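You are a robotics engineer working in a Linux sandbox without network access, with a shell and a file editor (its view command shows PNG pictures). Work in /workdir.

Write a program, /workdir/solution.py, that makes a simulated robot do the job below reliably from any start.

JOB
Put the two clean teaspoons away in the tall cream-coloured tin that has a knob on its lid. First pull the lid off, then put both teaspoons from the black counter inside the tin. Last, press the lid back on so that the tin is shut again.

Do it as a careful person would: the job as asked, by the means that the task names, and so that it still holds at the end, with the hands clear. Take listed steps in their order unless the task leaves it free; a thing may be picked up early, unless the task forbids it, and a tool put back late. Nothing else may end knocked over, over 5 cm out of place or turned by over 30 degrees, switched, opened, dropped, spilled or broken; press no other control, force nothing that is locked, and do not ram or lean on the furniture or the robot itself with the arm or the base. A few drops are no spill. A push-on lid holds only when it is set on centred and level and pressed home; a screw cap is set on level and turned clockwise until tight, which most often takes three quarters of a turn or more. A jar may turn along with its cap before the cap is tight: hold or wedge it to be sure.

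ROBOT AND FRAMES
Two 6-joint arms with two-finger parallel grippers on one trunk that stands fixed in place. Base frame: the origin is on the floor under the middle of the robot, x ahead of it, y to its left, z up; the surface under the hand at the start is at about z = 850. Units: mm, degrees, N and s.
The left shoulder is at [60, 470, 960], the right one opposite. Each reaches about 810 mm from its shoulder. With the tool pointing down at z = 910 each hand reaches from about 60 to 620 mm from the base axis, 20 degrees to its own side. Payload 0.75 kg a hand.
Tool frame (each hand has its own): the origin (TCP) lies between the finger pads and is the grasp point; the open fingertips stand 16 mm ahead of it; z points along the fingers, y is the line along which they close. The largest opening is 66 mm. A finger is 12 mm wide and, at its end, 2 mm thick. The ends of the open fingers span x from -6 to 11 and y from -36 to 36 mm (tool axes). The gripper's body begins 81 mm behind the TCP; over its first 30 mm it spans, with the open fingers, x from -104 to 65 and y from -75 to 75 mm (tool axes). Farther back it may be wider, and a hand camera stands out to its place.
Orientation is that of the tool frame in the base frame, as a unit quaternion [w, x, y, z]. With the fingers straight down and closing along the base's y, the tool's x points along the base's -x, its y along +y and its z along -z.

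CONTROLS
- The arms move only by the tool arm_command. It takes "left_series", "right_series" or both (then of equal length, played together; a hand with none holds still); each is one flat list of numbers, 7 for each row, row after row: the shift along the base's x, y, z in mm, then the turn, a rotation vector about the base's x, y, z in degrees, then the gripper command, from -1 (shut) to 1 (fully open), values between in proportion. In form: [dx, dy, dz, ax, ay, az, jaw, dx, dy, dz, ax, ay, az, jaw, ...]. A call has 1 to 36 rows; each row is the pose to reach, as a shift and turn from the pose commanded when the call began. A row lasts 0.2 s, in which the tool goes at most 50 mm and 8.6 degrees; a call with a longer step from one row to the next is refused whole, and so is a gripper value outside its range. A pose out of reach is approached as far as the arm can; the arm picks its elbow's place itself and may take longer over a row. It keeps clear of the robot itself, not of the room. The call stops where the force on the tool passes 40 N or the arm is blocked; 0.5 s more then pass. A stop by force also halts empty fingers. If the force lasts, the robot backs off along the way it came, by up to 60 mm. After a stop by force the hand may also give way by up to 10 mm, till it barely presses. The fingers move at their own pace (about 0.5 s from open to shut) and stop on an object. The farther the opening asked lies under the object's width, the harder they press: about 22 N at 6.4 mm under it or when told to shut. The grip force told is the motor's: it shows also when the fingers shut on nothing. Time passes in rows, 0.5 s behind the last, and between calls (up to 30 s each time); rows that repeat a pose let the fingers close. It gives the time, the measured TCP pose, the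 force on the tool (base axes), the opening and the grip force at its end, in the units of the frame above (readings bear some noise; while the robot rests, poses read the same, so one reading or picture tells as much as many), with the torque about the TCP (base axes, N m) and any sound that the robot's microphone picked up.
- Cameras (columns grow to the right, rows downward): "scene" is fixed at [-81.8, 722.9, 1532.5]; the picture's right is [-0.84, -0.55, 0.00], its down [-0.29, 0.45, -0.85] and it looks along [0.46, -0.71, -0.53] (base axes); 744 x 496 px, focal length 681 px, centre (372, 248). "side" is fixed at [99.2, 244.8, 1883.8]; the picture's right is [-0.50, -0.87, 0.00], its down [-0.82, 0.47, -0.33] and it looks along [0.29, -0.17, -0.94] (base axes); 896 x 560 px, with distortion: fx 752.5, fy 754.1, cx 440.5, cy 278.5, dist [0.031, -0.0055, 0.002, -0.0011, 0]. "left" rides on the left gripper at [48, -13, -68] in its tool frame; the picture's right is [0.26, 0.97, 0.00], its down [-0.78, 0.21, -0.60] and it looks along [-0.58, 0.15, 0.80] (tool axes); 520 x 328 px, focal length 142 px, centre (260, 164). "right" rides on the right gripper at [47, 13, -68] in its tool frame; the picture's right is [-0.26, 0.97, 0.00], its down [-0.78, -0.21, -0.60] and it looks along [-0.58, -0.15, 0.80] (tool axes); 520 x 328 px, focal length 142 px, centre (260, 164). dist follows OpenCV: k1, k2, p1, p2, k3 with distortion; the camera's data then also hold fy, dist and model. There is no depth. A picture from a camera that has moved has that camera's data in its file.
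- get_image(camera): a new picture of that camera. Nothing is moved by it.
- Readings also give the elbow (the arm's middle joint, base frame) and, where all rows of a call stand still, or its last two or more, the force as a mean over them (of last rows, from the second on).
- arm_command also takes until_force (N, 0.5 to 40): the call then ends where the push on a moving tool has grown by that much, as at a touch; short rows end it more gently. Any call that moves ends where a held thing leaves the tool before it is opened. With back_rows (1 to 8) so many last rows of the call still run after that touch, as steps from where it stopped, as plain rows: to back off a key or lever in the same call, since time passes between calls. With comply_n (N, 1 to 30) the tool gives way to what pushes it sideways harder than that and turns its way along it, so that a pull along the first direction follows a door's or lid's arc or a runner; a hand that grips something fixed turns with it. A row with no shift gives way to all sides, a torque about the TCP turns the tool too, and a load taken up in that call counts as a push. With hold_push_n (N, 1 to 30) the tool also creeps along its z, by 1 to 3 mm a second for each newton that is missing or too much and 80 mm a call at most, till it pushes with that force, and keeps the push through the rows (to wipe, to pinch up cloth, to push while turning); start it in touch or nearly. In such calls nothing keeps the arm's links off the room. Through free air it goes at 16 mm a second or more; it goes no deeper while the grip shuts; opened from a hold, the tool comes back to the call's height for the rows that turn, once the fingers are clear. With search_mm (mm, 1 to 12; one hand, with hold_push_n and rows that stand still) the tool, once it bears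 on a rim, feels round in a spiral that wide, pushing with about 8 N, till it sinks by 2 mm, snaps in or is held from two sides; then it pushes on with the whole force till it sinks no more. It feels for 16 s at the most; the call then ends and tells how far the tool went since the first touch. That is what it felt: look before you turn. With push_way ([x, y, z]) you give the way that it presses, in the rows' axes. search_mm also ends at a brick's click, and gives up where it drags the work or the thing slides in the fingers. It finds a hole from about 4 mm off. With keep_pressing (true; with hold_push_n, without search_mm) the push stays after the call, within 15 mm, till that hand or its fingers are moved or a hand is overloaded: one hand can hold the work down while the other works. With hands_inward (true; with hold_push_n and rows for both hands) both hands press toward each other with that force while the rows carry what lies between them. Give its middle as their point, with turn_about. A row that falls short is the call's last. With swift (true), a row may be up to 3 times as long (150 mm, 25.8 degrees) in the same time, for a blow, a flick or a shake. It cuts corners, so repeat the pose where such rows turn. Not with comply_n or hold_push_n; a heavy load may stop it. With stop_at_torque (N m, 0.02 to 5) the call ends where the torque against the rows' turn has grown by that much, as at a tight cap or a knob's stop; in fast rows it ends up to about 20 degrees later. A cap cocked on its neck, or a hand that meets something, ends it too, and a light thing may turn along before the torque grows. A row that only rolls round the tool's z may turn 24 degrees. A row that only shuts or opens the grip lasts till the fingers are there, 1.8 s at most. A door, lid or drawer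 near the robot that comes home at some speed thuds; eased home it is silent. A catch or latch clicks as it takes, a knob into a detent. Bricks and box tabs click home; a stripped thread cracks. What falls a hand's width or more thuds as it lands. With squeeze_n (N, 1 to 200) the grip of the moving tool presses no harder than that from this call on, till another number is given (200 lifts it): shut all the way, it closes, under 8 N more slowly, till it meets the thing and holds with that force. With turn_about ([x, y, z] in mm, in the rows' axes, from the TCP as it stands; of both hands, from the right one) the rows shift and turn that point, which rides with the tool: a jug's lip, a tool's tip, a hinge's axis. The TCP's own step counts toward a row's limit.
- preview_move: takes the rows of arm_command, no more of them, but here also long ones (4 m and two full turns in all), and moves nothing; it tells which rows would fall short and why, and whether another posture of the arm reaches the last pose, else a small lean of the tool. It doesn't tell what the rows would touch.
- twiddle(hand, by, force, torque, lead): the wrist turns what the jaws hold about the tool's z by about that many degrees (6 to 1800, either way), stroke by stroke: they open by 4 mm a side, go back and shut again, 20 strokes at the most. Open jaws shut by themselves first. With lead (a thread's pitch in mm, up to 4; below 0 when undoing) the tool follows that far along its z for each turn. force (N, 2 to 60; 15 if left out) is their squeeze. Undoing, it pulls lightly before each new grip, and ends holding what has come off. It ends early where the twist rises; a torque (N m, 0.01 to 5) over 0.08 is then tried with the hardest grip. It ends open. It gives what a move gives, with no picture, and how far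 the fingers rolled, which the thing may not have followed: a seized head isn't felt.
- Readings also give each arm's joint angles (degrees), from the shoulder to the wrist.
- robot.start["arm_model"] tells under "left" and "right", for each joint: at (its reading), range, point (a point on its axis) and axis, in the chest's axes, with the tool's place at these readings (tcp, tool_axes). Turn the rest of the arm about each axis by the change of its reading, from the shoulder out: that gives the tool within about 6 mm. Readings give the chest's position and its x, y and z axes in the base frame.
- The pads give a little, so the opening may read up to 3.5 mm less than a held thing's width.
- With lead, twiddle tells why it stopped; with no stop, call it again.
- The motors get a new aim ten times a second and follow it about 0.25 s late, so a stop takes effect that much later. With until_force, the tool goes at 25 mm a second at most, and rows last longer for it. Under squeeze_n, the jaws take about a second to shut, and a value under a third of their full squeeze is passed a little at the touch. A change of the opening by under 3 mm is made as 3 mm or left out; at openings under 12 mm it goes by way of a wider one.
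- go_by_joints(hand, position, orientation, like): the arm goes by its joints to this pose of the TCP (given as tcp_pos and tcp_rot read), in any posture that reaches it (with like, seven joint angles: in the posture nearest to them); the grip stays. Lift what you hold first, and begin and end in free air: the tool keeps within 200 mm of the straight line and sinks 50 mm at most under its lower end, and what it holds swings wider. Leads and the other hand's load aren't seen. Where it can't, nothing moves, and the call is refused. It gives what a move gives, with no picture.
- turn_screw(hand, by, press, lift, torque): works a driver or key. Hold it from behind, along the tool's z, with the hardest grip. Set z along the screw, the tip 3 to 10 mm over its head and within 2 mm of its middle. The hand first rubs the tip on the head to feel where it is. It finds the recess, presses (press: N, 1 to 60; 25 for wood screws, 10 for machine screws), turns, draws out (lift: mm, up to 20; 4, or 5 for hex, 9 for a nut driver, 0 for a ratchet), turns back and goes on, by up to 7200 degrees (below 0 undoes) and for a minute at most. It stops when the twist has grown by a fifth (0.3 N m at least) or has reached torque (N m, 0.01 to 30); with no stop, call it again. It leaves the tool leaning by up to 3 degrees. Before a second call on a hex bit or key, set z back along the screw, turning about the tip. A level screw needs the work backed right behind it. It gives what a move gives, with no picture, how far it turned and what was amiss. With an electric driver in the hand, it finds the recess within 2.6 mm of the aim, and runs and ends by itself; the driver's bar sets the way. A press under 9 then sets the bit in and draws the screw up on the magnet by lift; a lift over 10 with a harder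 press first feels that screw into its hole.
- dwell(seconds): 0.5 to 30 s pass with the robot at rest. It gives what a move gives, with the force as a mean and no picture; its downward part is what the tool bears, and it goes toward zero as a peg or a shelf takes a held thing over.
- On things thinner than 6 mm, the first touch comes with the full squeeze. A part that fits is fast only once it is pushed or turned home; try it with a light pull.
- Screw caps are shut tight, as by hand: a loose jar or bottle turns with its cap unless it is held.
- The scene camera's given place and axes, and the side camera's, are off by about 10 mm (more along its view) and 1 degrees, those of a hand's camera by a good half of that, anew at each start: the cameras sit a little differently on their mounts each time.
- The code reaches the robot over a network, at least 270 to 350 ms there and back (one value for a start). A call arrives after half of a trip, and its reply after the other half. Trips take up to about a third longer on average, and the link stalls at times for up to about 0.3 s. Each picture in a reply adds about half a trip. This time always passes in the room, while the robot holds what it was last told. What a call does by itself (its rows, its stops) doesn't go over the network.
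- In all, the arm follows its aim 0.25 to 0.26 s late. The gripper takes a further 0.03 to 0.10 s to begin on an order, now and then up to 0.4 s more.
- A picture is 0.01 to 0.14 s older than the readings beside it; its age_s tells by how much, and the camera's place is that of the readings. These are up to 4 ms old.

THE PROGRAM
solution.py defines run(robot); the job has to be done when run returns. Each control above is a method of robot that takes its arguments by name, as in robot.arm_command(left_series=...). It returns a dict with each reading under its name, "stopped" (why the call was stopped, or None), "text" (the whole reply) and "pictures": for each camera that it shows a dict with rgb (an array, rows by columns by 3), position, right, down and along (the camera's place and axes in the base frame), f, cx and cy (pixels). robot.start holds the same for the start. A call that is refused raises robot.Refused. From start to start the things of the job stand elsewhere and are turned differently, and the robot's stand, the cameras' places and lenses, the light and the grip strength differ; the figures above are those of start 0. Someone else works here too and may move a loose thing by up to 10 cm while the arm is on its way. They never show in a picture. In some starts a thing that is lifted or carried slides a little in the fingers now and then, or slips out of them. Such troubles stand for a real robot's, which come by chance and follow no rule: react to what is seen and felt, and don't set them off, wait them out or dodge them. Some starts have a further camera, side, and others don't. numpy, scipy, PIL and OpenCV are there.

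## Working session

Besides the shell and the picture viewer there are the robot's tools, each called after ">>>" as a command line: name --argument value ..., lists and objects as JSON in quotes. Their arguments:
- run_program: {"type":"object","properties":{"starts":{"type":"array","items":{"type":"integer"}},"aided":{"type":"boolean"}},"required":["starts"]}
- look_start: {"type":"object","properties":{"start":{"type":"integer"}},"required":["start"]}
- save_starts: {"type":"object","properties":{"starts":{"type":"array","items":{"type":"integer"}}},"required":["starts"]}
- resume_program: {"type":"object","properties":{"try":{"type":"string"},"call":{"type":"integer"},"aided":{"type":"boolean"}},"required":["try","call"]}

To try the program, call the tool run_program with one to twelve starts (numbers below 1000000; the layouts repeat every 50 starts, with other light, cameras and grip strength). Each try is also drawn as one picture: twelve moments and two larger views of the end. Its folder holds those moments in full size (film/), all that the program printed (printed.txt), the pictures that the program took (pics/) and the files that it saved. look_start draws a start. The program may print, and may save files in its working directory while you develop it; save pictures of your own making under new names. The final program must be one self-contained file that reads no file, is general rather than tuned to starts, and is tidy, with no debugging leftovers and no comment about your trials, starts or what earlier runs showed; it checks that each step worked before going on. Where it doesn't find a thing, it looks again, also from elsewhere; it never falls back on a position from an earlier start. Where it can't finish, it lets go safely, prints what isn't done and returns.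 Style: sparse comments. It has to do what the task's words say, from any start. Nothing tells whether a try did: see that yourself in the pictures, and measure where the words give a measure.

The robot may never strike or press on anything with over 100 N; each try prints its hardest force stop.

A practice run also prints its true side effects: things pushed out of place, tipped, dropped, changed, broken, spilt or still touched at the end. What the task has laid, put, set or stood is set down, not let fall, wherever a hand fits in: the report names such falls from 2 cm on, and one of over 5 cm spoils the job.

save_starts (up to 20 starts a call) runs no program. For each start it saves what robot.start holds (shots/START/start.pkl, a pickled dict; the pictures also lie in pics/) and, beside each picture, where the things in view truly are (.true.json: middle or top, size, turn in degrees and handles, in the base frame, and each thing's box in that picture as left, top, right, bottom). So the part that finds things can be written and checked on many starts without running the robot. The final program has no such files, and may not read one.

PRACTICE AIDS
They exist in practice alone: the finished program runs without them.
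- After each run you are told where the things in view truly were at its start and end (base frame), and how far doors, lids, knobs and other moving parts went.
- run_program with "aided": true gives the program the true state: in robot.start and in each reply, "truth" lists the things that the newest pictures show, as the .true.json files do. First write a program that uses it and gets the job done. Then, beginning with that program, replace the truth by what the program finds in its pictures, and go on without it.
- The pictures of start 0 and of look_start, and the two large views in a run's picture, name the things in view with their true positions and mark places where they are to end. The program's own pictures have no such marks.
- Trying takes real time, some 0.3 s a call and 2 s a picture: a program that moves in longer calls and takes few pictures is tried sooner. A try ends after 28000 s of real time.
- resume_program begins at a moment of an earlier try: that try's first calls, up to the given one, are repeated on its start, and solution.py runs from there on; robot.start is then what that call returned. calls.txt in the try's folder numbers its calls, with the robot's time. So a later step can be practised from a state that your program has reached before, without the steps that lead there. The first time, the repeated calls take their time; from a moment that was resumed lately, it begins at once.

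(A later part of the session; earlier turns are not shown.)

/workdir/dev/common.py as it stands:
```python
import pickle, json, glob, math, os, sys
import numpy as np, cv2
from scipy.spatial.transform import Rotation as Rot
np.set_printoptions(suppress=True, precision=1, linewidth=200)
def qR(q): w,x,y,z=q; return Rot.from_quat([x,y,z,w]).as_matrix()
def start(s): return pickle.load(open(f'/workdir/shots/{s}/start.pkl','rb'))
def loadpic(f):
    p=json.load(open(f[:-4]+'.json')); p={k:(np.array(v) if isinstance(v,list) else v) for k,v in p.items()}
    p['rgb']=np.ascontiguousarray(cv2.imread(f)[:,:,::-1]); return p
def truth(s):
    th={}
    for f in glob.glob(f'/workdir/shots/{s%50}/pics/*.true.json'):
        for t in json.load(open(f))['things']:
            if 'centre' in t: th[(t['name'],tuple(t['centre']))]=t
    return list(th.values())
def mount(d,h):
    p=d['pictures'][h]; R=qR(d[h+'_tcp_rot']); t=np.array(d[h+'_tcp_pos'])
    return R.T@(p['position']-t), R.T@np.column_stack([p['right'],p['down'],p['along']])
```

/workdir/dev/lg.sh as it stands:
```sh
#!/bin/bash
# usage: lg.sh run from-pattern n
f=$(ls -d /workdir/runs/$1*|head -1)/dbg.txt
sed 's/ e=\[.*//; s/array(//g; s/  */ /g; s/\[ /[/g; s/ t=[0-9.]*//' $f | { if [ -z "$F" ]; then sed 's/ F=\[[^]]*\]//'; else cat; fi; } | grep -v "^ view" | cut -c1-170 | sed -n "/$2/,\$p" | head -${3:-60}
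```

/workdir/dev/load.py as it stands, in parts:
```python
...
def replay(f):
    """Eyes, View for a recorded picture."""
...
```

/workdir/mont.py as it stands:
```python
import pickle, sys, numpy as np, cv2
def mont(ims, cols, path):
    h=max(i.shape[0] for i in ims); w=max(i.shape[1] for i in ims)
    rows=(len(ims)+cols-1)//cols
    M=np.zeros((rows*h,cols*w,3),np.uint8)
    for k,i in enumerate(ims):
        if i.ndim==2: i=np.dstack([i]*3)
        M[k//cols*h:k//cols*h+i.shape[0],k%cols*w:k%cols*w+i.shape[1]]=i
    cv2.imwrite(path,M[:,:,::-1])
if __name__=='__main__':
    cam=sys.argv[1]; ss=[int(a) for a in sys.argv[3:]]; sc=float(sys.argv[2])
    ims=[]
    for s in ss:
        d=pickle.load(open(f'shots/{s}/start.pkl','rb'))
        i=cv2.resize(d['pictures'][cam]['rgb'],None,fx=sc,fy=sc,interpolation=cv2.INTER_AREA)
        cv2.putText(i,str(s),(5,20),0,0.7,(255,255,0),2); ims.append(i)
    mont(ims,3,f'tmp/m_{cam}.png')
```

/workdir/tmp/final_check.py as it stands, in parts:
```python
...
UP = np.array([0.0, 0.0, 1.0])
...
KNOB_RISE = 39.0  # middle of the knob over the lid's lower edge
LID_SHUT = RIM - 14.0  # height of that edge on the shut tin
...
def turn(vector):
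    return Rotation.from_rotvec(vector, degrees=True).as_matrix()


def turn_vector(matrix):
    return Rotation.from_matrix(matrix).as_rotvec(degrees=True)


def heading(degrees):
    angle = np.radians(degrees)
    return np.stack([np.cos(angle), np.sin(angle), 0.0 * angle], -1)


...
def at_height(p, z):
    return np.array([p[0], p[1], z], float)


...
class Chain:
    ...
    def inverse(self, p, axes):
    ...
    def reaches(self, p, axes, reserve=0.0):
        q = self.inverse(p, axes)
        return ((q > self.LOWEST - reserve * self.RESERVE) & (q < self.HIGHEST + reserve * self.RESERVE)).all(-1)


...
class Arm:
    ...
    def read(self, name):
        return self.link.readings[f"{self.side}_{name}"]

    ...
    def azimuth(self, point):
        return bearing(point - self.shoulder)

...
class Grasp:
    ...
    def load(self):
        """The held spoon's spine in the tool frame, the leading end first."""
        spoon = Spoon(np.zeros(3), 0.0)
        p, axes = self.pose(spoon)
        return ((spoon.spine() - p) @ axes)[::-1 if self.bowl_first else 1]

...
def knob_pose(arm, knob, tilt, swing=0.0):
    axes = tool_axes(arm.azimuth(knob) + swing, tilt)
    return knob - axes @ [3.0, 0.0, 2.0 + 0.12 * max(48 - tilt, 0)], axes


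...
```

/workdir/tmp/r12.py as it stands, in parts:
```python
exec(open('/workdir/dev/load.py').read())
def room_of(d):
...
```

View /workdir/tmp/s.png

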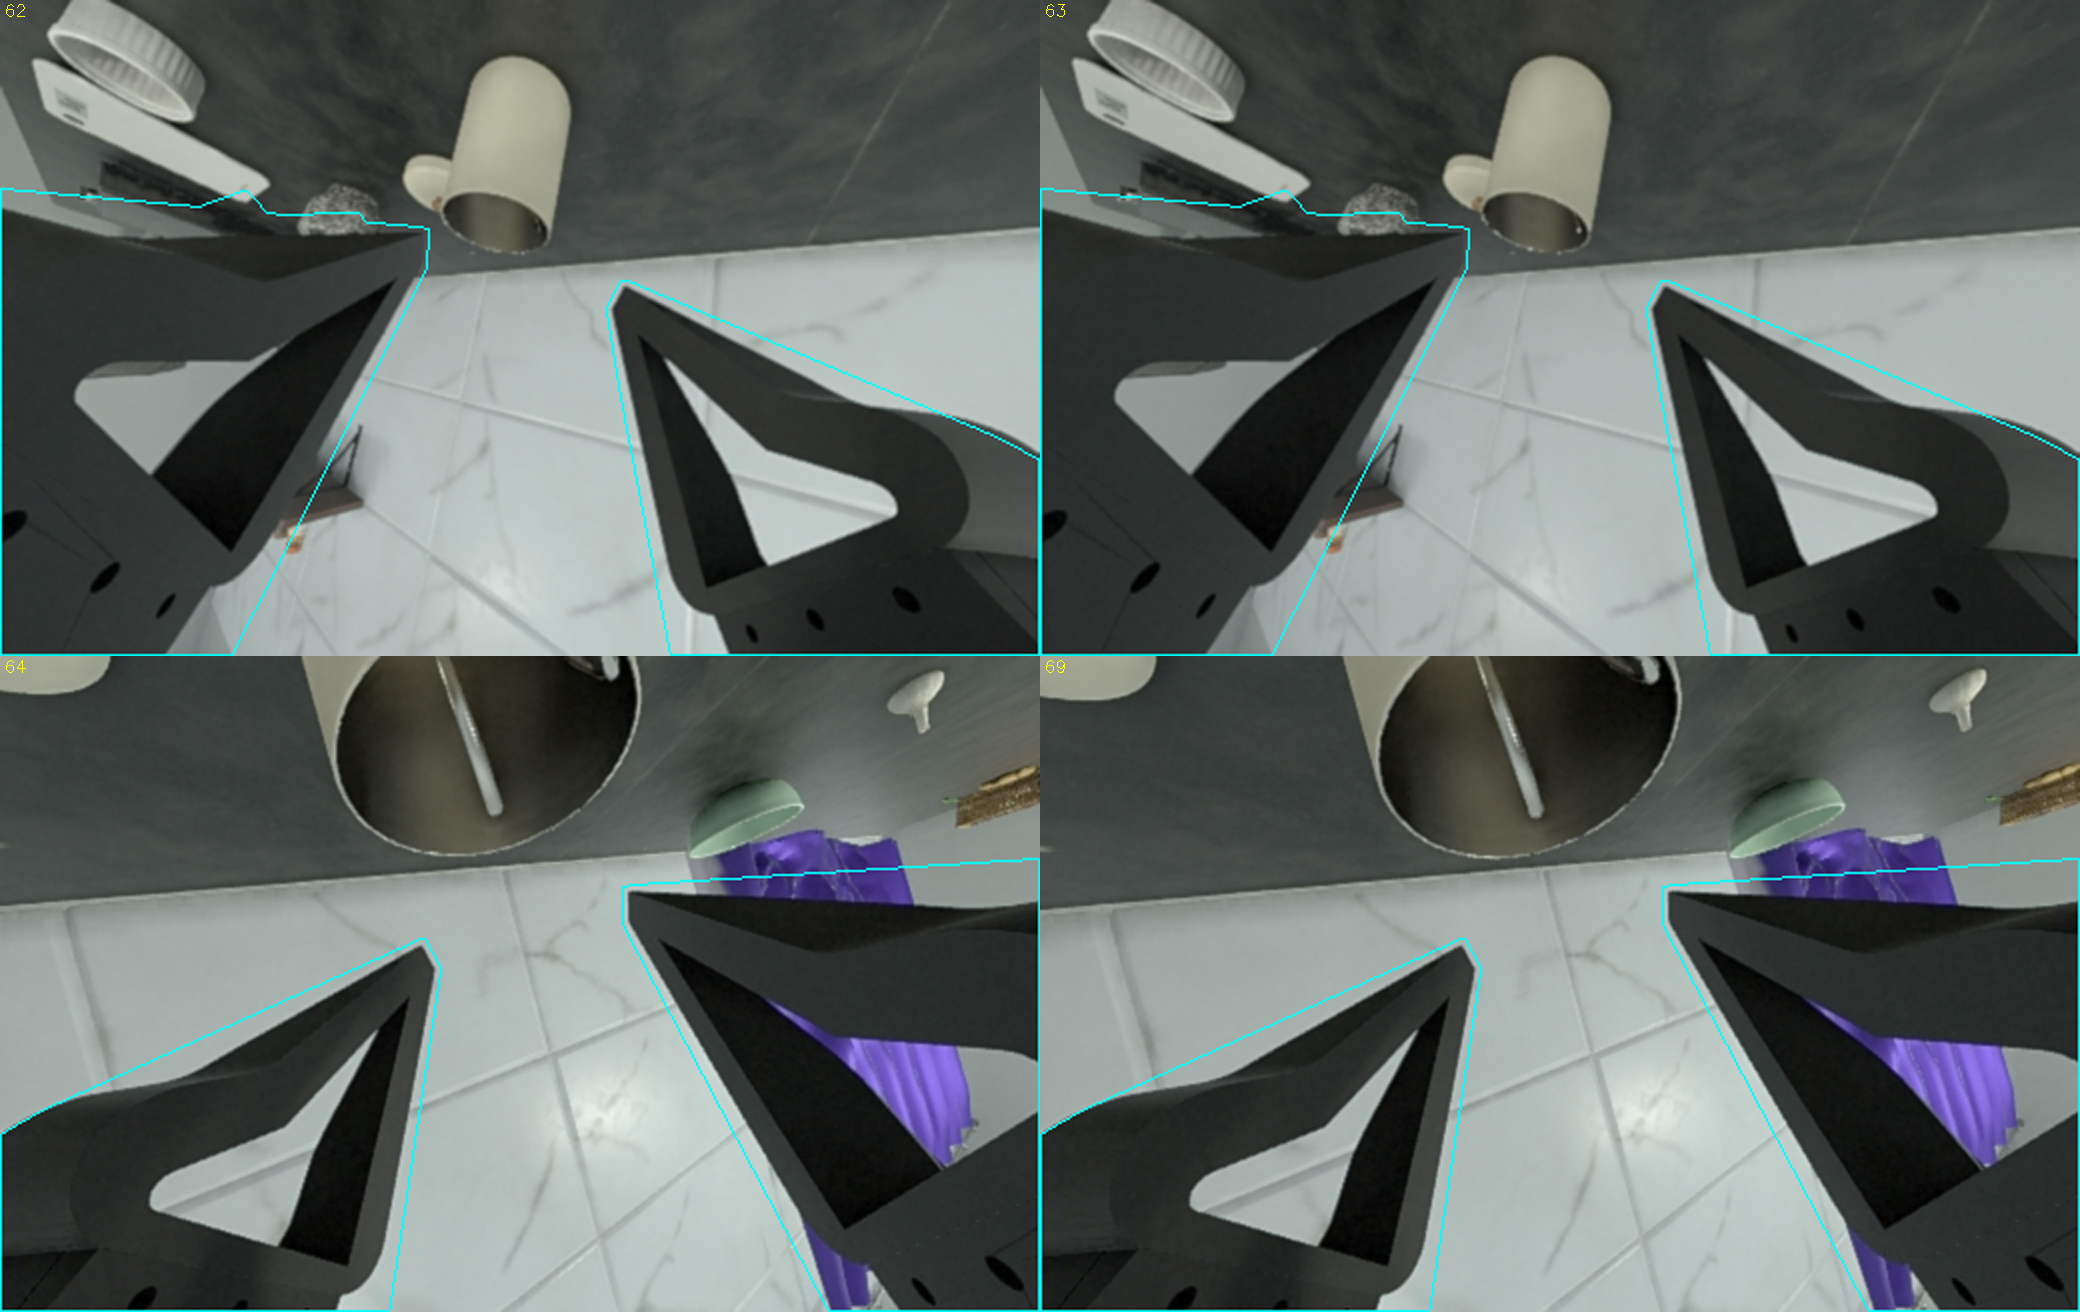

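```bash
cd /workdir && cat > tmp/r16.py <<'E'
import re,glob
for d in sorted(glob.glob('/workdir/runs/0[23][019]_start*')):
    if not d.split('/')[-1][:3] in ('029','030','031'): continue
    L=open(d+'/dbg.txt').read().split('\n')
    idx=[i for i,l in enumerate(L) if l.startswith('carry')]
    if len(idx)<2: continue
    i=idx[-1]; c=L[i]
    # last 'tea' before first 'lid' at take
    out=None
    for j in range(i,len(L)):
        if 'travel' in L[j] and 'view' in L[j+1] and '= tea' in L[j+2]: out=(L[j],L[j+1],L[j+2])
        if ' grip ' in L[j] and 'w=1' in L[j] or 'w=2' in L[j] and ' grip ' in L[j]: break
    le=[l for l in L[i:] if 'LIDERR' in l]
    if out: print(d[-12:], re.search(r'tilt=\S+',out[0]).group(0), out[1].strip(), re.sub(r' +',' ',out[2]).replace('array',''), le and le[0][24:])
E
python3 tmp/r16.py
```

```text
029_start104 tilt=47.5 view 49 left [176]  = tea [631.4 123. 991.8] [0.7 0.1] 0.92 87 ('err', ([-5.6, -3. , 7.3]), 0) p -1.7 -2.5 -1.7 tilt 11
029_start110 tilt=35.4 view 177 left [417]  = tea [551.6 49.9 989.2] [-2.6 3.4] 0.62 104 ('err', ([-112.4, 109.9, 19.7]), 90) []
029_start112 tilt=48.1 view 64 right [194]  = tea [ 602.1 -117.5 989.8] [-0.1 0.6] 1.0 94 ('err', ([-3.9, 3.5, 5.3]), 0) p -0.1 3.6 -0.7 tilt 12
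029_start167 tilt=47.3 view 75 left [267]  = tea [652.1 159.8 985. ] [0.9 1.6] 1.0 38 ('err', ([2.1, 5.8, 0.5]), 0) p 1.1 0.6 0.7 tilt 11
029_start175 tilt=35.4 view 47 right [153]  = tea [ 569.1 -148. 984.3] [1. 0.4] 1.0 94 ('err', ([-0.9, -3. , -0.2]), 0) p 1.7 -0.5 1.3 tilt 12
029_start183 tilt=47.9 view 47 right [151]  = tea [ 656.6 -159.1 983.4] [ 0.4 -0.3] 0.96 90 ('err', ([-0.4, -2.1, -1.1]), 0) p 3.3 0.1 0.5 tilt 14
030_start102 tilt=47.7 view 47 left [159]  = tea [549.8 34.2 988.9] [1.7 0.7] 0.99 76 ('err', ([-0.2, 1.2, 4.4]), 0) p -2.1 3.7 -1.4 tilt 7
030_start105 tilt=47.9 view 47 left [154]  = tea [613.3 92.7 982.5] [-1. -1.] 1.0 93 ('err', ([-1.7, -5.3, -2. ]), 0) p 1.0 -4.7 -0.6 tilt 13
030_start113 tilt=48.2 view 47 left [151]  = tea [626.5 116.7 990.6] [ 0.6 -0.1] 0.89 35 ('err', ([-2.5, -2.3, 6.1]), 0) p -0.9 -1.5 0.5 tilt 10
030_start124 tilt=53.8 view 64 right [194]  = tea [627.8 -68.2 978.5] [-2.4 1.6] 1.0 43 ('err', ([ 2.8, -0.2, -6. ]), 0) p 3.3 3.8 2.2 tilt 14
030_start143 tilt=47.7 view 47 right [153]  = tea [ 577.6 -104.2 980.3] [-0.6 -0. ] 1.0 33 ('err', ([ 3.6, -8.2, -4.2]), 0) p 2.3 1.1 4.1 tilt 13
030_start160 tilt=53.8 view 82 right [256]  = tea [ 640.2 -120.3 987.7] [ 1.1 -2. ] 1.0 90 ('err', ([ 1.2, -7.3, 3.2]), 0) p 1.3 -4.4 -0.9 tilt 13
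031_start103 tilt=47.7 view 49 left [160]  = tea [499. -61.1 985.2] [-0. -0.6] 0.89 90 ('err', ([-2. , -1.1, 0.7]), 0) p -0.0 1.5 -0.2 tilt 13
031_start106 tilt=47.9 view 47 right [154]  = tea [552.9 -27.6 986.3] [0.1 0.7] 1.0 42 ('err', ([-2.1, 0.4, 1.8]), 0) p 0.8 1.7 0.5 tilt 11
031_start107 tilt=47.6 view 47 left [154]  = tea [553.5 22.9 983. ] [-0.1 0.2] 1.0 71 ('err', ([ 1.5, 2.9, -1.5]), 0) p 2.2 -0.7 0.6 tilt 12
031_start108 tilt=47.8 view 68 left [234]  = tea [570.2 23.5 982.1] [-0.2 -0.5] 1.0 90 ('err', ([ 0.2, 1.5, -2.4]), 0) p 1.1 0.2 -0.1 tilt 12
031_start111 tilt=47.7 view 47 right [154]  = tea [585.5 -53.9 984.9] [0.3 0.2] 1.0 87 ('err', ([ 0.5, -2.9, 0.4]), 0) p 0.0 1.1 -0.4 tilt 12
031_start114 tilt=48.0 view 47 right [154]  = tea [492.3 -78.5 985. ] [ 0.2 -0.1] 0.96 23 ('err', ([-1.7, 3.5, 0.5]), 0) p -2.3 4.7 -3.7 tilt 11
031_start129 tilt=47.6 view 100 right [290]  = tea [615.9 -70.6 984.8] [-1.2 2.1] 0.99 85 ('err', ([-4.1, 6.4, 0.3]), 0) p 1.5 6.0 -0.6 tilt 14
031_start140 tilt=54.0 view 58 left [187]  = tea [621.4 69.1 985.3] [-0.8 0.1] 1.0 91 ('err', ([0.4, 2.1, 0.8]), 0) p 2.6 -1.5 2.5 tilt 14
031_start144 tilt=54.2 view 79 right [242]  = tea [626. -74.7 985. ] [0. 0.] 0.0 32 ('err', ([0. , 1.3, 0.5]), 0) []
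031_start147 tilt=47.8 view 47 left [151]  = tea [569.6 130.2 984.8] [0.6 0.4] 1.0 92 ('err', ([0.6, 4.2, 0.3]), 0) p 2.2 0.1 -0.5 tilt 12
```

```bash
cd /workdir && F=1 dev/lg.sh 031_start108 'LIDERR' 22; echo; F=1 dev/lg.sh 031_start111 'LIDERR' 16; echo;  F=1 dev/lg.sh 031_start140 'LIDERR' 16; grep -n "snap\|pop" runs/031_start108/calls.txt | head; grep -c . runs/031_start108/calls.txt; sed -n 155,175p runs/031_start108/calls.txt | cut -c1-200
```

```text
 = LIDERR near,side,up 2.8 -2.6 -0.2 tilt 12
[182] l move p=[556.3 36.5 1029.2] err=[0.4 -0.1 0.1] tilt=60.2 F=[1.2, -0.8, 6.1] w=17.7
[183] l move p=[568.9 24.9 1029. ] err=[0.2 -0.5 -0.1] tilt=60.0 F=[-17.7, 14.3, -4.1] w=17.7
[184] l move p=[578.2 17. 1018. ] err=[0.4 -0.4 -0.2] tilt=48.4 F=[-22.2, 17.7, -6.3] w=17.7
[185] l move p=[574.4 20.1 1015.9] err=[1.1 -1.3 -1.3] tilt=47.9 F=[25.0, -22.7, 3.3] w=17.7
[186] l move p=[574.4 20.2 1013.2] err=[1.1 -1.2 2. ] tilt=48.2 F=[24.5, -21.2, 3.4] w=17.7
[187] l move p=[573.7 20.8 1013. ] err=[0.4 -0.6 5.8] tilt=48.6 F=[24.4, -20.2, 4.0] w=17.7
 !! snap None
[188] l move p=[574.4 19.7 1011.5] err=[1.1 -1.7 8.3] tilt=49.4 F=[-6.6, 4.8, 4.6] w=17.7
 !! pop None
[189] l relax p=[574. 20.1 1011.6] err=None tilt=49.1 F=[-2.4, 2.9, -2.0] w=17.7
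 !! snap None
[190] l grip p=[574.7 19.5 1012.8] err=None tilt=49.5 F=[3.0, -1.1, 1.6] w=66.0
[191] l move p=[546.6 43.9 1066.8] err=[0.5 -0.7 1.6] tilt=49.8 F=[15.0, -12.9, 0.4] w=66.0
TROUBLE close_tin the lid did not stay on
[192] l grip p=[546.3 44.1 1066.9] err=None tilt=49.8 F=[10.9, -9.5, -1.8] w=66.0
[193] l travel p=[389.4 468.3 1153.5] err=[-0.6 -1.6 3.5] tilt=20.5 F=[12.6, -2.0, 8.0] w=66.0
[194] r grip p=[469.3 -88.4 1131.2] err=None tilt=36.2 F=[-2.3, -2.6, -0.3] w=66.0
[195] r travel p=[389.5 -470.9 1151.2] err=[-0.5 -0.8 1.2] tilt=20.2 F=[11.7, 0.9, 6.4] w=66.0
[196] l travel p=[516.7 88.8 1071.6] err=[0.2 1.2 1.7] tilt=36.0 F=[-15.5, 13.7, -6.3] w=66.0
 = tea [570.3 25.1 984.2] [1.4 -1.3] 0.95 190 ('err', [0.3, 2.1, -0.3]), 0)
carry left [608. 184. 850.] 48 0 23.42023170365776

 = LIDERR near,side,up 0.0 1.1 -0.4 tilt 12
[170] r move p=[569.9 -69.1 1030.6] err=[-0.2 -0.3 -0.9] tilt=59.4 F=[2.3, -0.5, 6.0] w=18.6
[171] r move p=[582.4 -58.1 1030.2] err=[-1. 0.2 -1.3] tilt=58.9 F=[-18.7, -13.6, -3.9] w=18.6
[172] r move p=[592.2 -50.5 1020.1] err=[-0.7 0.4 -1.1] tilt=47.4 F=[-22.0, -16.4, -5.3] w=18.6
[173] r move p=[588.4 -53.3 1019.3] err=[0.2 1.3 -0.9] tilt=47.4 F=[23.8, 20.4, 2.5] w=18.6
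[174] r move p=[588.2 -53.7 1016.3] err=[0. 0.9 2.1] tilt=47.6 F=[23.3, 19.3, 2.7] w=18.6
 !! snap None
[175] r move p=[589.4 -53.1 1014.8] err=[1.2 1.5 4.6] tilt=48.4 F=[8.9, 7.6, 12.2] w=18.6
[176] r relax p=[589.1 -53.4 1014.8] err=None tilt=48.2 F=[-11.2, -9.9, -4.9] w=18.4
[177] r grip p=[589.2 -54.3 1015.1] err=None tilt=48.2 F=[-9.0, -7.6, -3.1] w=65.5
[178] r move p=[559. -78. 1069.3] err=[-0.6 -1.1 0.9] tilt=47.8 F=[20.3, 14.2, 3.3] w=65.5
[179] r travel p=[521.3 -116.3 1074.4] err=[-0.3 -0.9 0.5] tilt=36.0 F=[14.8, 12.2, 2.0] w=65.5
 = tea [588.5 -54.2 986.7] [0.8 0.6] 0.95 192 ('err', [1.5, -2.2, 2.2]), 0)
[181] l grip p=[481. 62.4 1131.3] err=None tilt=36.1 F=[-1.6, 1.5, -0.4] w=65.9
[182] l travel p=[390.5 469.9 1151.1] err=[0.5 -0.1 1.2] tilt=20.2 F=[14.6, -1.1, 9.4] w=65.9
[183] r grip p=[520.4 -117.8 1075.4] err=None tilt=35.7 F=[14.9, 11.7, 3.5] w=65.5

 = LIDERR near,side,up 2.6 -1.5 2.5 tilt 14
[206] l move p=[602.9 84.3 1033.9] err=[-0.3 -0.1 -0.8] tilt=67.0 F=[4.7, -1.1, 5.2] w=17.9
[207] l move p=[616.7 74.7 1035.3] err=[-0.4 0.2 0.6] tilt=67.1 F=[-20.3, 12.2, -3.3] w=17.9
[208] l move p=[626.3 66. 1024.4] err=[-1.1 -1.2 -0.3] tilt=55.2 F=[-24.6, 17.2, -6.2] w=17.9
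[209] l move p=[621.7 69.4 1023.9] err=[-0.8 -1.3 0.2] tilt=55.2 F=[26.5, -19.1, 2.2] w=17.9
[210] l move p=[622.9 70.5 1019.2] err=[0.4 -0.2 1.5] tilt=55.2 F=[4.0, -4.3, 7.5] w=17.9
 !! snap None
[211] l move p=[622.7 70.1 1017. ] err=[0.2 -0.6 3.3] tilt=55.3 F=[9.2, -7.5, 9.3] w=17.9
[212] l relax p=[622.7 70. 1017. ] err=None tilt=55.5 F=[2.2, 0.1, -0.4] w=17.9
[213] l grip p=[622.6 70. 1017. ] err=None tilt=55.5 F=[0.6, 0.0, -1.1] w=66.0
[214] l move p=[588.9 93.9 1067. ] err=[-0.6 -0.7 1.7] tilt=55.7 F=[20.1, -15.3, 2.2] w=66.0
[215] l travel p=[558.2 131.5 1077.3] err=[1.6 -0.2 -0.9] tilt=36.4 F=[-19.5, 12.0, -11.9] w=66.0
 = tea [621.4 69.7 986. ] [0.8 -0.7] 0.95 193 ('err', [0.4, 0.7, 1.5]), 0)
[217] l grip p=[557.8 131.8 1079.6] err=None tilt=36.3 F=[-21.4, 12.8, -10.2] w=66.0
[218] l travel p=[388.8 469.1 1150.8] err=[-1.1 -0.8 0.9] tilt=20.1 F=[13.1, -1.6, 8.7] w=66.0
[219] r grip p=[506.4 -66.1 1107. ] err=None tilt=43.7 F=[-1.8, -0.7, -0.7] w=66.0
269
155 308.2 s get_image
156 310.7 s arm_command
157 311.1 s get_image
158 315.0 s arm_command
159 315.4 s get_image
160 316.0 s get_image
161 318.6 s arm_command
162 319.0 s get_image
163 322.3 s arm_command
164 322.6 s get_image
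165 324.6 s arm_command
166 324.9 s get_image
167 327.0 s arm_command
168 328.3 s arm_command
169 329.5 s arm_command
170 330.8 s arm_command
171 332.4 s arm_command
172 332.8 s get_image
173 335.2 s arm_command
174 339.0 s arm_command
175 339.4 s get_image
```

```bash
cd /workdir && for f in $(grep -l "left the tool" runs/*/dbg.txt); do echo "== $f"; grep -B1 -A3 "left the tool" $f | sed 's/ e=\[.*//; s/ F=\[[^]]*\]//; s/  */ /g' | cut -c1-150; done 2>/dev/null | head -90; ls runs | wc -l
```

```text
== runs/017_start1/dbg.txt
[70] l grip t=104.3 p=[411.6 196. 872.9] err=None tilt=0.9 w=2.9
 !! None stopped in row 4 (left hand): the held thing left the tool; the commanded pose is now the measured one
[71] l move t=106.3 p=[409.5 196.9 893.2] err=[1.1 0.4 2.2] tilt=0.3 w=0.0
[73] l move t=108.1 p=[412.4 193.5 898.4] err=[ 2.5 -2. 7.4] tilt=0.8 w=0.0
[74] l move t=110.4 p=[411.1 194.4 872.8] err=[ 1.2 -1.1 5.8] tilt=0.8 w=0.0
== runs/029_start110/dbg.txt
[118] l grip t=223.3 p=[462.5 232.9 865.1] err=None tilt=12.3 w=6.7
 !! None stopped in row 5 (left hand): the held thing left the tool; the commanded pose is now the measured one
TROUBLE stow_spoon something slipped out of the left hand
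[120] l grip t=227.1 p=[461.8 232.5 894.1] err=None tilt=12.3 w=44.2
[121] l travel t=231.7 p=[ 390.6 469.4 1156.6] err=[ 0.6 -0.5 6.7] tilt=19.4 w=44.2
== runs/029_start167/dbg.txt
[124] r move t=248.4 p=[ 466.7 -127.7 933.3] err=[-1.5 0.1 -3.6] tilt=0.3 w=6.5
 !! None stopped in row 7 (right hand): the held thing left the tool; the commanded pose is now the measured one
TROUBLE stow_spoon something slipped out of the right hand
[126] l grip t=252.5 p=[ 385.1 472.8 1151.9] err=None tilt=19.9 w=66.0
[127] r grip t=254.0 p=[ 439. -152.4 1020.9] err=None tilt=0.2 w=44.1
== runs/030_start160/dbg.txt
[154] r move t=291.8 p=[ 479.9 -158.1 891.9] err=[ 1.4 0.6 -0.8] tilt=11.9 w=6.6
 !! None stopped in row 4 (right hand): the held thing left the tool; the commanded pose is now the measured one
TROUBLE stow_spoon something slipped out of the right hand
[156] l grip t=295.1 p=[ 386.4 470.8 1149.6] err=None tilt=20.0 w=66.0
[157] r grip t=296.5 p=[ 464.7 -167.8 937.7] err=None tilt=12.1 w=43.8
== runs/031_start129/dbg.txt
[94] l grip t=182.3 p=[411.7 184.1 866.8] err=None tilt=36.5 w=6.3
 !! None stopped in row 4 (left hand): the held thing left the tool; the commanded pose is now the measured one
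TROUBLE stow_spoon something slipped out of the left hand
[96] l grip t=186.5 p=[410.8 184.6 891.2] err=None tilt=35.9 w=43.9
[97] l sync t=187.6 p=[410.9 185.3 890.6] err=[ -3.3 1.1 -11.2] tilt=35.7 w=43.9
--
 = lid [ 633.7 -244.6 854.3] [-0.4 1.9] 0.72 122 ('err', array([-2.3, 12.4, 3.3]), 0)
 !! None stopped in row 6 (right hand): the held thing left the tool; the commanded pose is now the measured one
TROUBLE close_tin something slipped out of the right hand
[252] l grip t=508.9 p=[ 493.6 61.4 1107.5] err=None tilt=44.3 w=66.0
[253] l travel t=512.6 p=[ 386.5 472.1 1155.7] err=[-3.5 2. 5.5] tilt=20.4 w=66.0
== runs/031_start144/dbg.txt
[93] l move t=171.8 p=[459.5 188.1 887.8] err=[-0.5 1.9 -2.4] tilt=35.6 w=6.5
 !! None stopped in row 4 (left hand): the held thing left the tool; the commanded pose is now the measured one
TROUBLE stow_spoon something slipped out of the left hand
[95] l grip t=176.0 p=[447.4 198.7 929.7] err=None tilt=35.1 w=43.7
[96] l sync t=177.0 p=[447.3 198.7 929.7] err=[ -2.3 0.7 -12.1] tilt=35.1 w=43.7
74
```

```bash
cd /workdir && dev/lg.sh 031_start103 '^carry' 60 | grep -v " move " | head -40; grep -h TROUBLE runs/029*/dbg.txt runs/03*/dbg.txt | sort | uniq -c | sort -rn
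```

```text
carry left [656. 208. 850.] 48 0 21.69252872217899
[47] r travel p=[439.1 -81.6 1126.8] err=[0.8 -3.6 1.4] tilt=36.2 w=65.8
 = tea [522.1 36.2 986.3] [-1.5 1.2] 0.99 152 ('err', [-4.9, 0.2, 1.8]), 0)
[50] l travel p=[467. 102. 1074.6] err=[1.5 -1.5 -1. ] tilt=35.7 w=66.0
 = tea [525.7 34.1 987. ] [0.4 -1.4] 0.95 191 ('err', [-1.3, -1.9, 2.5]), 0)
[52] l travel p=[489. 69.7 1068.3] err=[0.9 0.5 -2.2] tilt=47.8 w=66.0
 = lid [525.8 34. 973.1] [-0.6 -0.2] 0.62 186 ('err', [-1.2, -2. , 2.1]), 0)
 = lid [525.7 33.6 972.6] [-1.3 0.1] 0.67 172 ('err', [-1.3, -2.4, 1.6]), 0)
[60] l grip p=[524.7 32.7 1017. ] err=None tilt=48.5 w=19.4
 = lid [525.5 32.7 973.3] [-0.4 -0.8] 0.62 125 ('err', [-1.5, -2.3, 2.3]), 0)
 !! pop None
 drift [0.6 2.6 0. ] 1.0 1.0 55
 = lid [523.5 33.6 1012. ] [-0.3 -0.5] 0.71 126 ('err', [-0.5, -2.4, 1. ]), 0)
 tight route -2.3980422953175804 [99.0, 80.0, 85.0, 99.0, 19.0, 58.0, 41.0, 59.0, 37.0]
[65] l travel p=[653.1 210.1 949.1] err=[-2. 2.5 -4.8] tilt=47.8 w=19.4
 = lid [653.8 210.8 905.4] [-0.3 -1.4] 0.75 127 ('err', [-1.2, -2.2, 3.4]), 1)
[71] l relax p=[656.5 206.8 896.2] err=None tilt=48.5 w=19.4
[72] l grip p=[656.3 206.7 896.2] err=None tilt=48.5 w=66.0
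[74] l travel p=[464.3 104. 1079.7] err=[-1.6 1.2 4.1] tilt=36.6 w=66.0
 = tea [498.8 -60.6 985.5] [-0.3 -1.1] 0.94 144 ('err', [-2.2, -0.6, 1. ]), 0)
[76] l travel p=[575.4 253.1 998.6] err=[-1.3 0.1 -0.8] tilt=36.0 w=66.0
 = lid [657.7 207.8 852. ] [-0.6 -0.2] 0.94 143 ('err', [-0.3, -2.2, 2. ]), 0)
[78] l travel p=[388.7 468.8 1150.5] err=[-1.3 -1.2 0.4] tilt=20.0 w=66.0
[79] r travel p=[391.1 -468.9 1147.9] err=[1.1 1.1 -2.2] tilt=19.6 w=65.8
[80] l travel p=[449.4 12.3 1076.1] err=[1.2 -2.9 0.5] tilt=35.9 w=66.0
 = tea [499.8 -61.4 985.7] [0. -1.1] 0.99 145 ('err', [-1.2, -1.4, 1.2]), 0)
stow left Grasp(station=45, bowl_first=True, lean=12) 53.61427216040938
[82] r travel p=[404.1 -166.3 1128.6] err=[-0.2 0.8 3.2] tilt=36.2 w=65.8
 = tea [497.3 -58.2 987.4] [-1. 2.2] 1.0 111 ('err', [-3.7, 1.8, 2.9]), 0)
[85] l travel p=[435.1 247.9 967.7] err=[0.7 0.7 1.1] tilt=11.7 w=66.0
 = spoon [463. 198.9 848.5] 270 0.97 ('err', [3. , -1.1]), 0)
 = spoon [460.1 198.8 850. ] 270 0.77 ('err', [0.1, -1.2]), 0)
[94] l relax p=[459.3 229.2 866.3] err=None tilt=12.2 w=31.9
[95] l grip p=[459.6 229.2 866.4] err=None tilt=12.4 w=6.4
[99] l travel p=[504.4 -75.6 1099.1] err=[-1.3 -0.2 -3.2] tilt=61.6 w=6.4
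 drift [2.3 0.7 0. ] 1.0 1.0 56
 = held spoon [511.1 -78.6 1068.1] tilt 72 tip [2.9 2.5 16.4] ('relerr', [1.3, -2.1, -1.4]), 75)
 = held spoon [498.6 -56.1 993.6] tilt 72 tip [-9.2 25.3 -58.1] ('relerr', [0.8, -1.6, -1.9]), 75)
      8 TROUBLE close_tin the tin is not where it was
      4 TROUBLE stow_spoon a teaspoon is not where it was
      3 TROUBLE stow_spoon the tin is not where it was
      3 TROUBLE stow_spoon something slipped out of the left hand
      2 TROUBLE stow_spoon something slipped out of the right hand
      1 TROUBLE open_tin the tin is not where it was
      1 TROUBLE open_tin no free way for the right hand
      1 TROUBLE close_tin the lid has slid too far in the fingers
      1 TROUBLE close_tin the lid did not stay on
      1 TROUBLE close_tin the left hand cannot reach [663.0, 153.0, 1023.0]
      1 TROUBLE close_tin something slipped out of the right hand
      1 TROUBLE close_tin no free way for the right hand
```

```bash
cd /workdir && for d in runs/029* runs/03*; do echo -n "$(basename $d):$(grep -c ' side \[' $d/dbg.txt) "; done; echo; cat src/d_spoon.py; cat final.py
```

```text
029_start104:1 029_start110:13 029_start112:2 029_start167:2 029_start175:1 029_start183:1 030_start102:1 030_start105:1 030_start113:1 030_start124:2 030_start143:1 030_start160:2 031_start103:1 031_start106:1 031_start107:1 031_start108:1 031_start111:1 031_start114:1 031_start129:4 031_start140:1 031_start144:2 031_start147:1 
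def spoon_height(station):
    """Height over the counter of a lying spoon, so far from the end of its handle."""
    return np.interp(station, [0, 20, 50, 80, 95, 118, 140], [2.0, 1.5, 6.0, 12.0, 12.0, 9.0, 7.0])


def spoon_outline():
    """Border points of a spoon about its middle, their outward normals and the room inside them."""
    stations = np.arange(6.0, 92, 7)
    widths = np.interp(stations, [10, 25, 40, 55, 70, 90], [5.25, 4.7, 4.0, 3.4, 2.9, 2.5])
    angles = np.radians(np.arange(-135.0, 136, 18))
    places = np.vstack([[[0, 2], [0, -2]], np.column_stack([stations, widths]), np.column_stack([stations, -widths]),
                        np.column_stack([118 + 22 * np.cos(angles), 14.5 * np.sin(angles)])])
    normals = np.vstack([[[-1, 0]] * 2, [[0, 1]] * len(stations), [[0, -1]] * len(stations),
                         unit(np.column_stack([np.cos(angles) / 22, np.sin(angles) / 14.5]))])
    points = np.column_stack([places - [SPOON_LENGTH / 2, 0.0], spoon_height(places[:, 0])])
    room = np.concatenate([[6.0, 6.0], widths, widths, np.full(len(angles), 6.0)])
    return points, np.column_stack([normals, np.zeros(len(normals))]), room


class Spoon:
    """A spoon lying on the counter: the point under its middle, and its bearing from handle to bowl."""

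    POINTS, NORMALS, ROOM = spoon_outline()
    BOWL = POINTS[:, 0] > 26

    def __init__(self, middle, yaw, match=0.0):
        self.middle, self.yaw, self.match = np.array(middle, float), float(yaw), match

    def place(self, station):
        return self.middle + (station - SPOON_LENGTH / 2) * heading(self.yaw)

    def spine(self):
        stations = np.linspace(0.0, SPOON_LENGTH, 15)
        return self.place(stations[:, None]) + spoon_height(stations)[:, None] * UP

    @classmethod
    def levels(cls, view, poses, gap):
        """For poses (x, y, z, yaw): the brightness just inside and outside each border point, and which ones show."""
        local = np.stack([cls.POINTS - cls.NORMALS * np.minimum(cls.ROOM, gap)[:, None], cls.POINTS + cls.NORMALS * gap])
        uv = view.project(np.einsum("nij,skj->snki", turn(poses[:, 3:] * UP), local) + poses[:, None, :3])
        streak = round(3.5 / view.pixel(poses[0, :3]))
        return *np.log(sample(view.filled(min(streak, 6)), uv)), view.shows(uv).all(0)

    @classmethod
    def matches(cls, view, poses, unseen=0.3):
        inner, outer, shown = cls.levels(view, poses, 5.0)
        plain = ramp(inner - outer, 0.05, 0.5) * ramp(outer - np.median(outer, axis=1, keepdims=True), 0.8, 0.4)
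        plain = np.where(shown, plain, unseen)
        return np.minimum(plain[:, cls.BOWL].mean(1), plain[:, ~cls.BOWL].mean(1)) * (shown.mean(1) > 0.3)

    def refitted(self, view, close=False):
        """The best pose near this one. A close view may show only a part, but it tells the distance too."""
        pose = np.append(self.middle, self.yaw)
        ways = np.vstack([np.eye(4)[[0, 1, 3]], np.append(1.5 * unit(self.middle - view.position), 0.0)])
        steps = grid(*[np.arange(-2, 3)] * 3, np.arange(-2, 3) if close else [0]).reshape(-1, 4) @ ways
        for stride in (3.0, 3.0, 2.0, 1.0, 0.5):
            poses = pose + stride * steps
            inner, outer, shown = self.levels(view, poses, max(1.5 * view.pixel(self.middle), 1.2 + stride))
            contrast = (np.tanh(inner - outer) * shown).sum(1) / np.maximum(shown.sum(1), 12)
            pose = poses[np.argmax(contrast - 0.01 * ((poses[:, 2] - self.middle[2]) / 8) ** 2)]
        return Spoon(pose[:3], pose[3], float(self.matches(view, pose[None], 0.9 if close else 0.3)[0]))


def find_spoons(view):
    """Spoons in a view, best first: bright spots of a bowl's size from which a handle leads away."""
    spots = grid(np.arange(220.0, 900, 3), np.arange(-750.0, 750, 3), [COUNTER + 9])[:, :, 0]
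    uv = view.project(spots)
    level = np.log(sample(view.bright, uv))
    spot = ndimage.gaussian_filter(level, 2.5) - ndimage.gaussian_filter(ndimage.grey_opening(level, 15), 2.5)
    spot *= view.shows(uv) & (np.linalg.norm(spots - view.position, axis=2) < 3.0 * view.focal[0])
    peaks = np.argwhere((spot == ndimage.maximum_filter(spot, 7)) & (spot > 0.25))
    spoons = []
    for i, j in sorted(peaks, key=lambda peak: -spot[tuple(peak)])[:40]:
        poses = grid([-5.0, 0, 5], [-5.0, 0, 5], [COUNTER], np.arange(0.0, 360, 4)).reshape(-1, 4)
        poses[:, :2] += spots[i, j, :2] - 48 * turn(poses[:, 3:] * UP)[:, :2, 0]
        matches = Spoon.matches(view, poses)
        if matches.max() > 0.45:
            pose = poses[np.argmax(matches)]
            spoons.append(Spoon(pose[:3], pose[3]).refitted(view))
    return distinct([spoon for spoon in spoons if spoon.match > 0.55], 20.0)


def distinct(spoons, apart):
    kept = []
    for spoon in sorted(spoons, key=lambda spoon: -spoon.match):
        if all(flat_distance(spoon.middle, other.middle) > apart for other in kept):
            kept.append(spoon)
    return kept
import glob, re, sys, ast
parts=[]
for f in sorted(glob.glob('/workdir/src/[a-y]_*.py')):
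    lines=[]
    for l in open(f).read().split('\n'):
        if l.rstrip().endswith('#D'): continue
        lines.append(re.sub(r'^(\s*)#F ',r'\1',l))
    parts.append('\n'.join(lines).strip('\n'))
text='\n\n\n'.join(parts)+'\n'
text=re.sub(r'\n{4,}','\n\n\n',text)
ast.parse(text)
for word in ('log(','check(','truth','record(','open(','pickle','report('):
    for i,l in enumerate(text.split('\n')):
        if re.search(r'(?<![\w.])'+re.escape(word) if word in('log(','open(') else re.escape(word),l): print('LEFT',i+1,l)
open(sys.argv[1] if sys.argv[1:] else '/workdir/solution.py','w').write(text)
print(text.count('\n'),'lines; longest',max(map(len,text.split('\n'))))
```

```bash
cd /workdir && for d in shots/*; do ls $d/pics 2>/dev/null | grep -q side || echo "no side: $d"; done; ls shots | wc -l; for d in runs/0[012]*; do [ -d $d/pics ] && (ls $d/pics | grep -q side || echo "none $d"); done | head -20
```

```text
50
```

```bash
cd /workdir && cat > tmp/r17.py <<'E'
import re,glob,numpy as np
for d in sorted(glob.glob('/workdir/runs/0*_start*')):
    if int(d.split('/')[-1][:3])<24: continue
    try: L=[l for l in open(d+'/dbg.txt') if 'held spoon' in l or l.startswith('stow')]
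    except: continue
    for k,l in enumerate(L):
        if l.startswith('stow'): g=re.sub(r'[a-z_]+=','',l[5:].split(')')[0]); first=True; continue
        m=re.search(r'tilt (-?\d+) tip .*relerr\', array\(\[(.*?)\]\), (\d+)',l)
        if not m or not first: continue
        first=False
        e=np.array([float(x) for x in m.group(2).split(',')]); dt=int(m.group(3))-int(m.group(1))
        if np.linalg.norm(e)>8 or abs(dt)>6: print(d[-12:],g,e,'tilt',m.group(1),'diff',dt)
E
python3 tmp/r17.py; grep "= lid" runs/031_start140/dbg.txt | cut -c1-120 | sed 's/  */ /g' | tail -16
```

```text
027_start109 left Grasp(45, True, 12 [ 2.2 -1.8 -0.9] tilt 65 diff 8
027_start109 right Grasp(45, True, 12 [ 2.2  9.2 10. ] tilt 73 diff 33
028_start100 right Grasp(68, False, 12 [ 2.7  8.  -3.1] tilt 65 diff 3
028_start125 left Grasp(45, True, 24 [ -3.8 -11.    0.5] tilt 65 diff 54
028_start133 left Grasp(38, True, 36 [ -4.7 -13.2   7.4] tilt 44 diff 93
029_start104 right Grasp(45, True, 36 [ 8.7 -4.3 -1.9] tilt 58 diff 66
029_start112 left Grasp(45, True, 24 [ 3.7 -0.3 -3.3] tilt 65 diff 53
029_start167 right Grasp(38, True, 36 [-13.9   9.6   7.8] tilt 45 diff -5
029_start175 left Grasp(45, True, 24 [-3.6 -9.4  3.2] tilt 65 diff 53
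029_start183 left Grasp(38, True, 36 [ -6.  -16.3   4.2] tilt 44 diff 97
030_start105 right Grasp(45, True, 12 [5.1 8.1 0.8] tilt 72 diff 35
030_start113 right Grasp(45, True, 12 [-1.  14.6  9.8] tilt 59 diff 59
030_start124 left Grasp(45, True, 36 [2.5 2.6 2. ] tilt 72 diff 40
030_start124 right Grasp(68, False, 0 [ 5.6  9.  -6.3] tilt 65 diff 3
030_start143 left Grasp(45, True, 36 [ 1.4 -2.1 -1.1] tilt 72 diff 41
030_start143 right Grasp(68, False, 12 [ 6.4  2.3 -5. ] tilt 65 diff 0
030_start160 left Grasp(45, True, 36 [-1.8 -5.3 -3.3] tilt 58 diff 72
030_start160 right Grasp(45, True, 12 [ 1.8 -1.2  1. ] tilt 72 diff 7
031_start106 left Grasp(45, True, 0 [  1.4  -7.  -10.1] tilt 72 diff 11
031_start107 left Grasp(45, True, 12 [-1.2  3.1 -3.4] tilt 71 diff 15
031_start108 right Grasp(45, True, 0 [-1.8  6.8 -4.7] tilt 72 diff 1
031_start111 left Grasp(45, True, 36 [-0.  -0.6  0. ] tilt 72 diff 43
031_start114 left Grasp(45, True, 0 [ 0.9 -8.3 -9.6] tilt 72 diff 7
031_start129 left Grasp(45, True, 36 [ 4.8 -3.7 -4.4] tilt 72 diff 40
031_start140 right Grasp(45, True, 12 [13.4  4.  14.9] tilt 72 diff 31
031_start144 left Grasp(45, True, 36 [ 1.8 -3.  -6.3] tilt 72 diff 43
031_start144 right Grasp(45, True, 12 [ -0.8   3.  -13.9] tilt 71 diff 5
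031_start147 right Grasp(45, True, 12 [ 7.  -8.2 -8.1] tilt 72 diff 46
 = lid [622.7 68.6 970.2] [ 2.5 -1.8] 0.6 199 ('err', array([ 0.7, 0.6, -0.8]), 0)
 = lid [622.2 67. 970.8] [ 2.9 -1.2] 0.5 139 ('err', array([ 1.2, -0. , -0.2]), 0)
 = lid [ 621.3 65.3 1005.8] [ 1.9 -0.4] 0.6 133 ('err', array([ 1.3, 0.3, -2.2]), 1)
 = lid [703.3 231.4 908.5] [1.7 0.4] 0.71 133 ('err', array([1.3, 1.4, 1.5]), 2)
 = lid [706.7 231. 850.9] [-0.6 0.3] 0.94 144 ('err', array([1.7, 2. , 0.9]), 0)
 = lid [706.5 231.3 850.9] [-0.6 0.3] 0.96 146 ('err', array([1.5, 2.3, 0.9]), 0)
 = lid [707.1 232.2 852.6] [-0.7 0.2] 0.92 186 ('err', array([2.1, 3.2, 2.6]), 0)
 = lid [707. 231.8 850.7] [-0.5 0. ] 0.88 199 ('err', array([2. , 2.8, 0.7]), 0)
 = lid [706.9 232. 851.2] [-0.1 -0.1] 0.71 129 ('err', array([1.9, 2. , 1.2]), 0)
 = lid [ 622.3 68.5 1011.7] [ 2.1 -0.6] 0.62 133 ('err', array([ 2.3, 0.5, -0.3]), 0)
 = lid [706.5 231.9 910.2] [-1.8 0. ] 0.62 128 ('err', array([2.5, 1.9, 2.2]), 2)
 = lid [706.3 230.3 851.3] [-0.6 0.3] 0.95 147 ('err', array([1.3, 1.3, 1.3]), 0)
 = lid [707.4 231. 852.1] [-0.5 0.2] 0.93 185 ('err', array([2.4, 2. , 2.1]), 0)
 = lid [707.2 230.9 850.5] [-0.6 0.1] 0.87 199 ('err', array([2.2, 1.9, 0.5]), 0)
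 = lid [707.4 231.7 852. ] [-0.3 -0. ] 0.71 128 ('err', array([2.4, 1.7, 1. ]), 1)
 = lid [ 621.5 69.4 1013.3] [ 0.4 -1.4] 0.7 129 ('err', array([ 1.5, 0.4, -0.7]), 0)
```

```bash
cd /workdir && cat > tmp/r18.py <<'E'
exec(open('/workdir/dev/load.py').read())
E,v=replay(glob.glob('/workdir/runs/031_start140/v058_*.pkl')[0])
arm=E.arms[0]
print('skew',turn_vector(arm.chain.skew))
rim=np.array([621.4,69.1,985.3]); near=-heading(arm.azimuth(rim))
for tilt in (48,54,60):
  print('tilt',tilt, arm.chain.inverse(*knob_pose(arm, at_height(rim, LID_SHUT+KNOB_RISE+42), tilt)))
  for shift,rise,part in [(14,26,1),(14, 4, 1), (-3, 4, 1), (-6, -7, 0), (0, -8, 0),(0,-14,0),(0,-22,0),(0,-34,0)]:
    p,ax=knob_pose(arm, rim+shift*near+(rise+KNOB_RISE)*UP, tilt)
    R=turn(part*12*np.cross(UP,near)); o=rim+shift*near+rise*UP
    p=o+R@(p-o); ax=R@ax
    print('  ',shift,rise,part,arm.chain.inverse(p,ax), arm.chain.reaches(p,ax,.8))
E
python3 tmp/r18.py; dev/lg.sh 031_start140 '^carry' 400 | grep -B12 -m1 TROUBLE.close | head -0; grep -n "TROUBLE\|^carry" runs/031_start140/dbg.txt; dev/lg.sh 031_start140 'view 50 ' 30
```

```text
skew [-0.6  0.  -0.8]
tilt 48 [-35.3  53.4  27.5  -0.9  51.    1.5]
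   14 26 1 [-35.3  40.2  57.6  -2.   22.2   2.8] True
   14 4 1 [-35.3  41.   60.5  -2.4  18.4   3.2] True
   -3 4 1 [-35.3  44.7  54.2  -2.1  21.1   2.9] True
   -6 -7 0 [-35.3  54.3  32.6  -1.   45.    1.7] True
   0 -8 0 [-35.3  52.3  36.4  -1.1  43.2   1.7] True
   0 -14 0 [-35.3  52.3  37.6  -1.1  42.    1.8] True
   0 -22 0 [-35.3  52.3  39.1  -1.1  40.5   1.8] True
   0 -34 0 [-35.3  52.5  41.1  -1.2  38.4   1.9] True
tilt 54 [-35.3  48.4  39.8  -1.2  37.8   1.9]
   14 26 1 [-35.3  38.8  63.5  -3.9  11.6   4.7] True
   14 4 1 [-35.3  39.9  66.   -5.6   8.1   6.4] True
   -3 4 1 [-35.3  43.4  60.1  -4.3  10.5   5.1] True
   -6 -7 0 [-35.3  50.2  43.2  -1.4  32.6   2.1] True
   0 -8 0 [-35.3  48.6  46.2  -1.4  31.2   2.2] True
   0 -14 0 [-35.3  48.8  47.1  -1.5  30.2   2.2] True
   0 -22 0 [-35.3  49.   48.2  -1.5  28.8   2.3] True
   0 -34 0 [-35.3  49.4  49.7  -1.6  26.8   2.4] True
tilt 60 [-35.3  45.3  48.5  -1.7  26.2   2.5]
   14 26 1 [-35.3  38.3  68.3 -29.9   1.6  30.8] False
   14 4 1 [ -35.3   39.6   70.4 -159.4    2.3  160.2] False
   -3 4 1 [-35.3  42.9  64.9 -75.4   0.8  76.3] False
   -6 -7 0 [-35.3  47.7  51.   -2.1  21.3   2.9] True
   0 -8 0 [-35.3  46.3  53.6  -2.2  20.1   3. ] True
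   0 -14 0 [-35.3  46.6  54.3  -2.3  19.1   3.1] True
   0 -22 0 [-35.3  46.9  55.2  -2.5  17.8   3.3] True
   0 -34 0 [-35.3  47.5  56.5  -2.8  15.9   3.6] True
47:carry left [704. 232. 850.] 54 0 36.257951126757895
178:carry left [706.5 231.3 850. ] 54 0 17.973458212830007
212:TROUBLE close_tin the lid has slid too far in the fingers
223:carry left [706.3 230.3 850. ] 54 0 17.87294898270892
```

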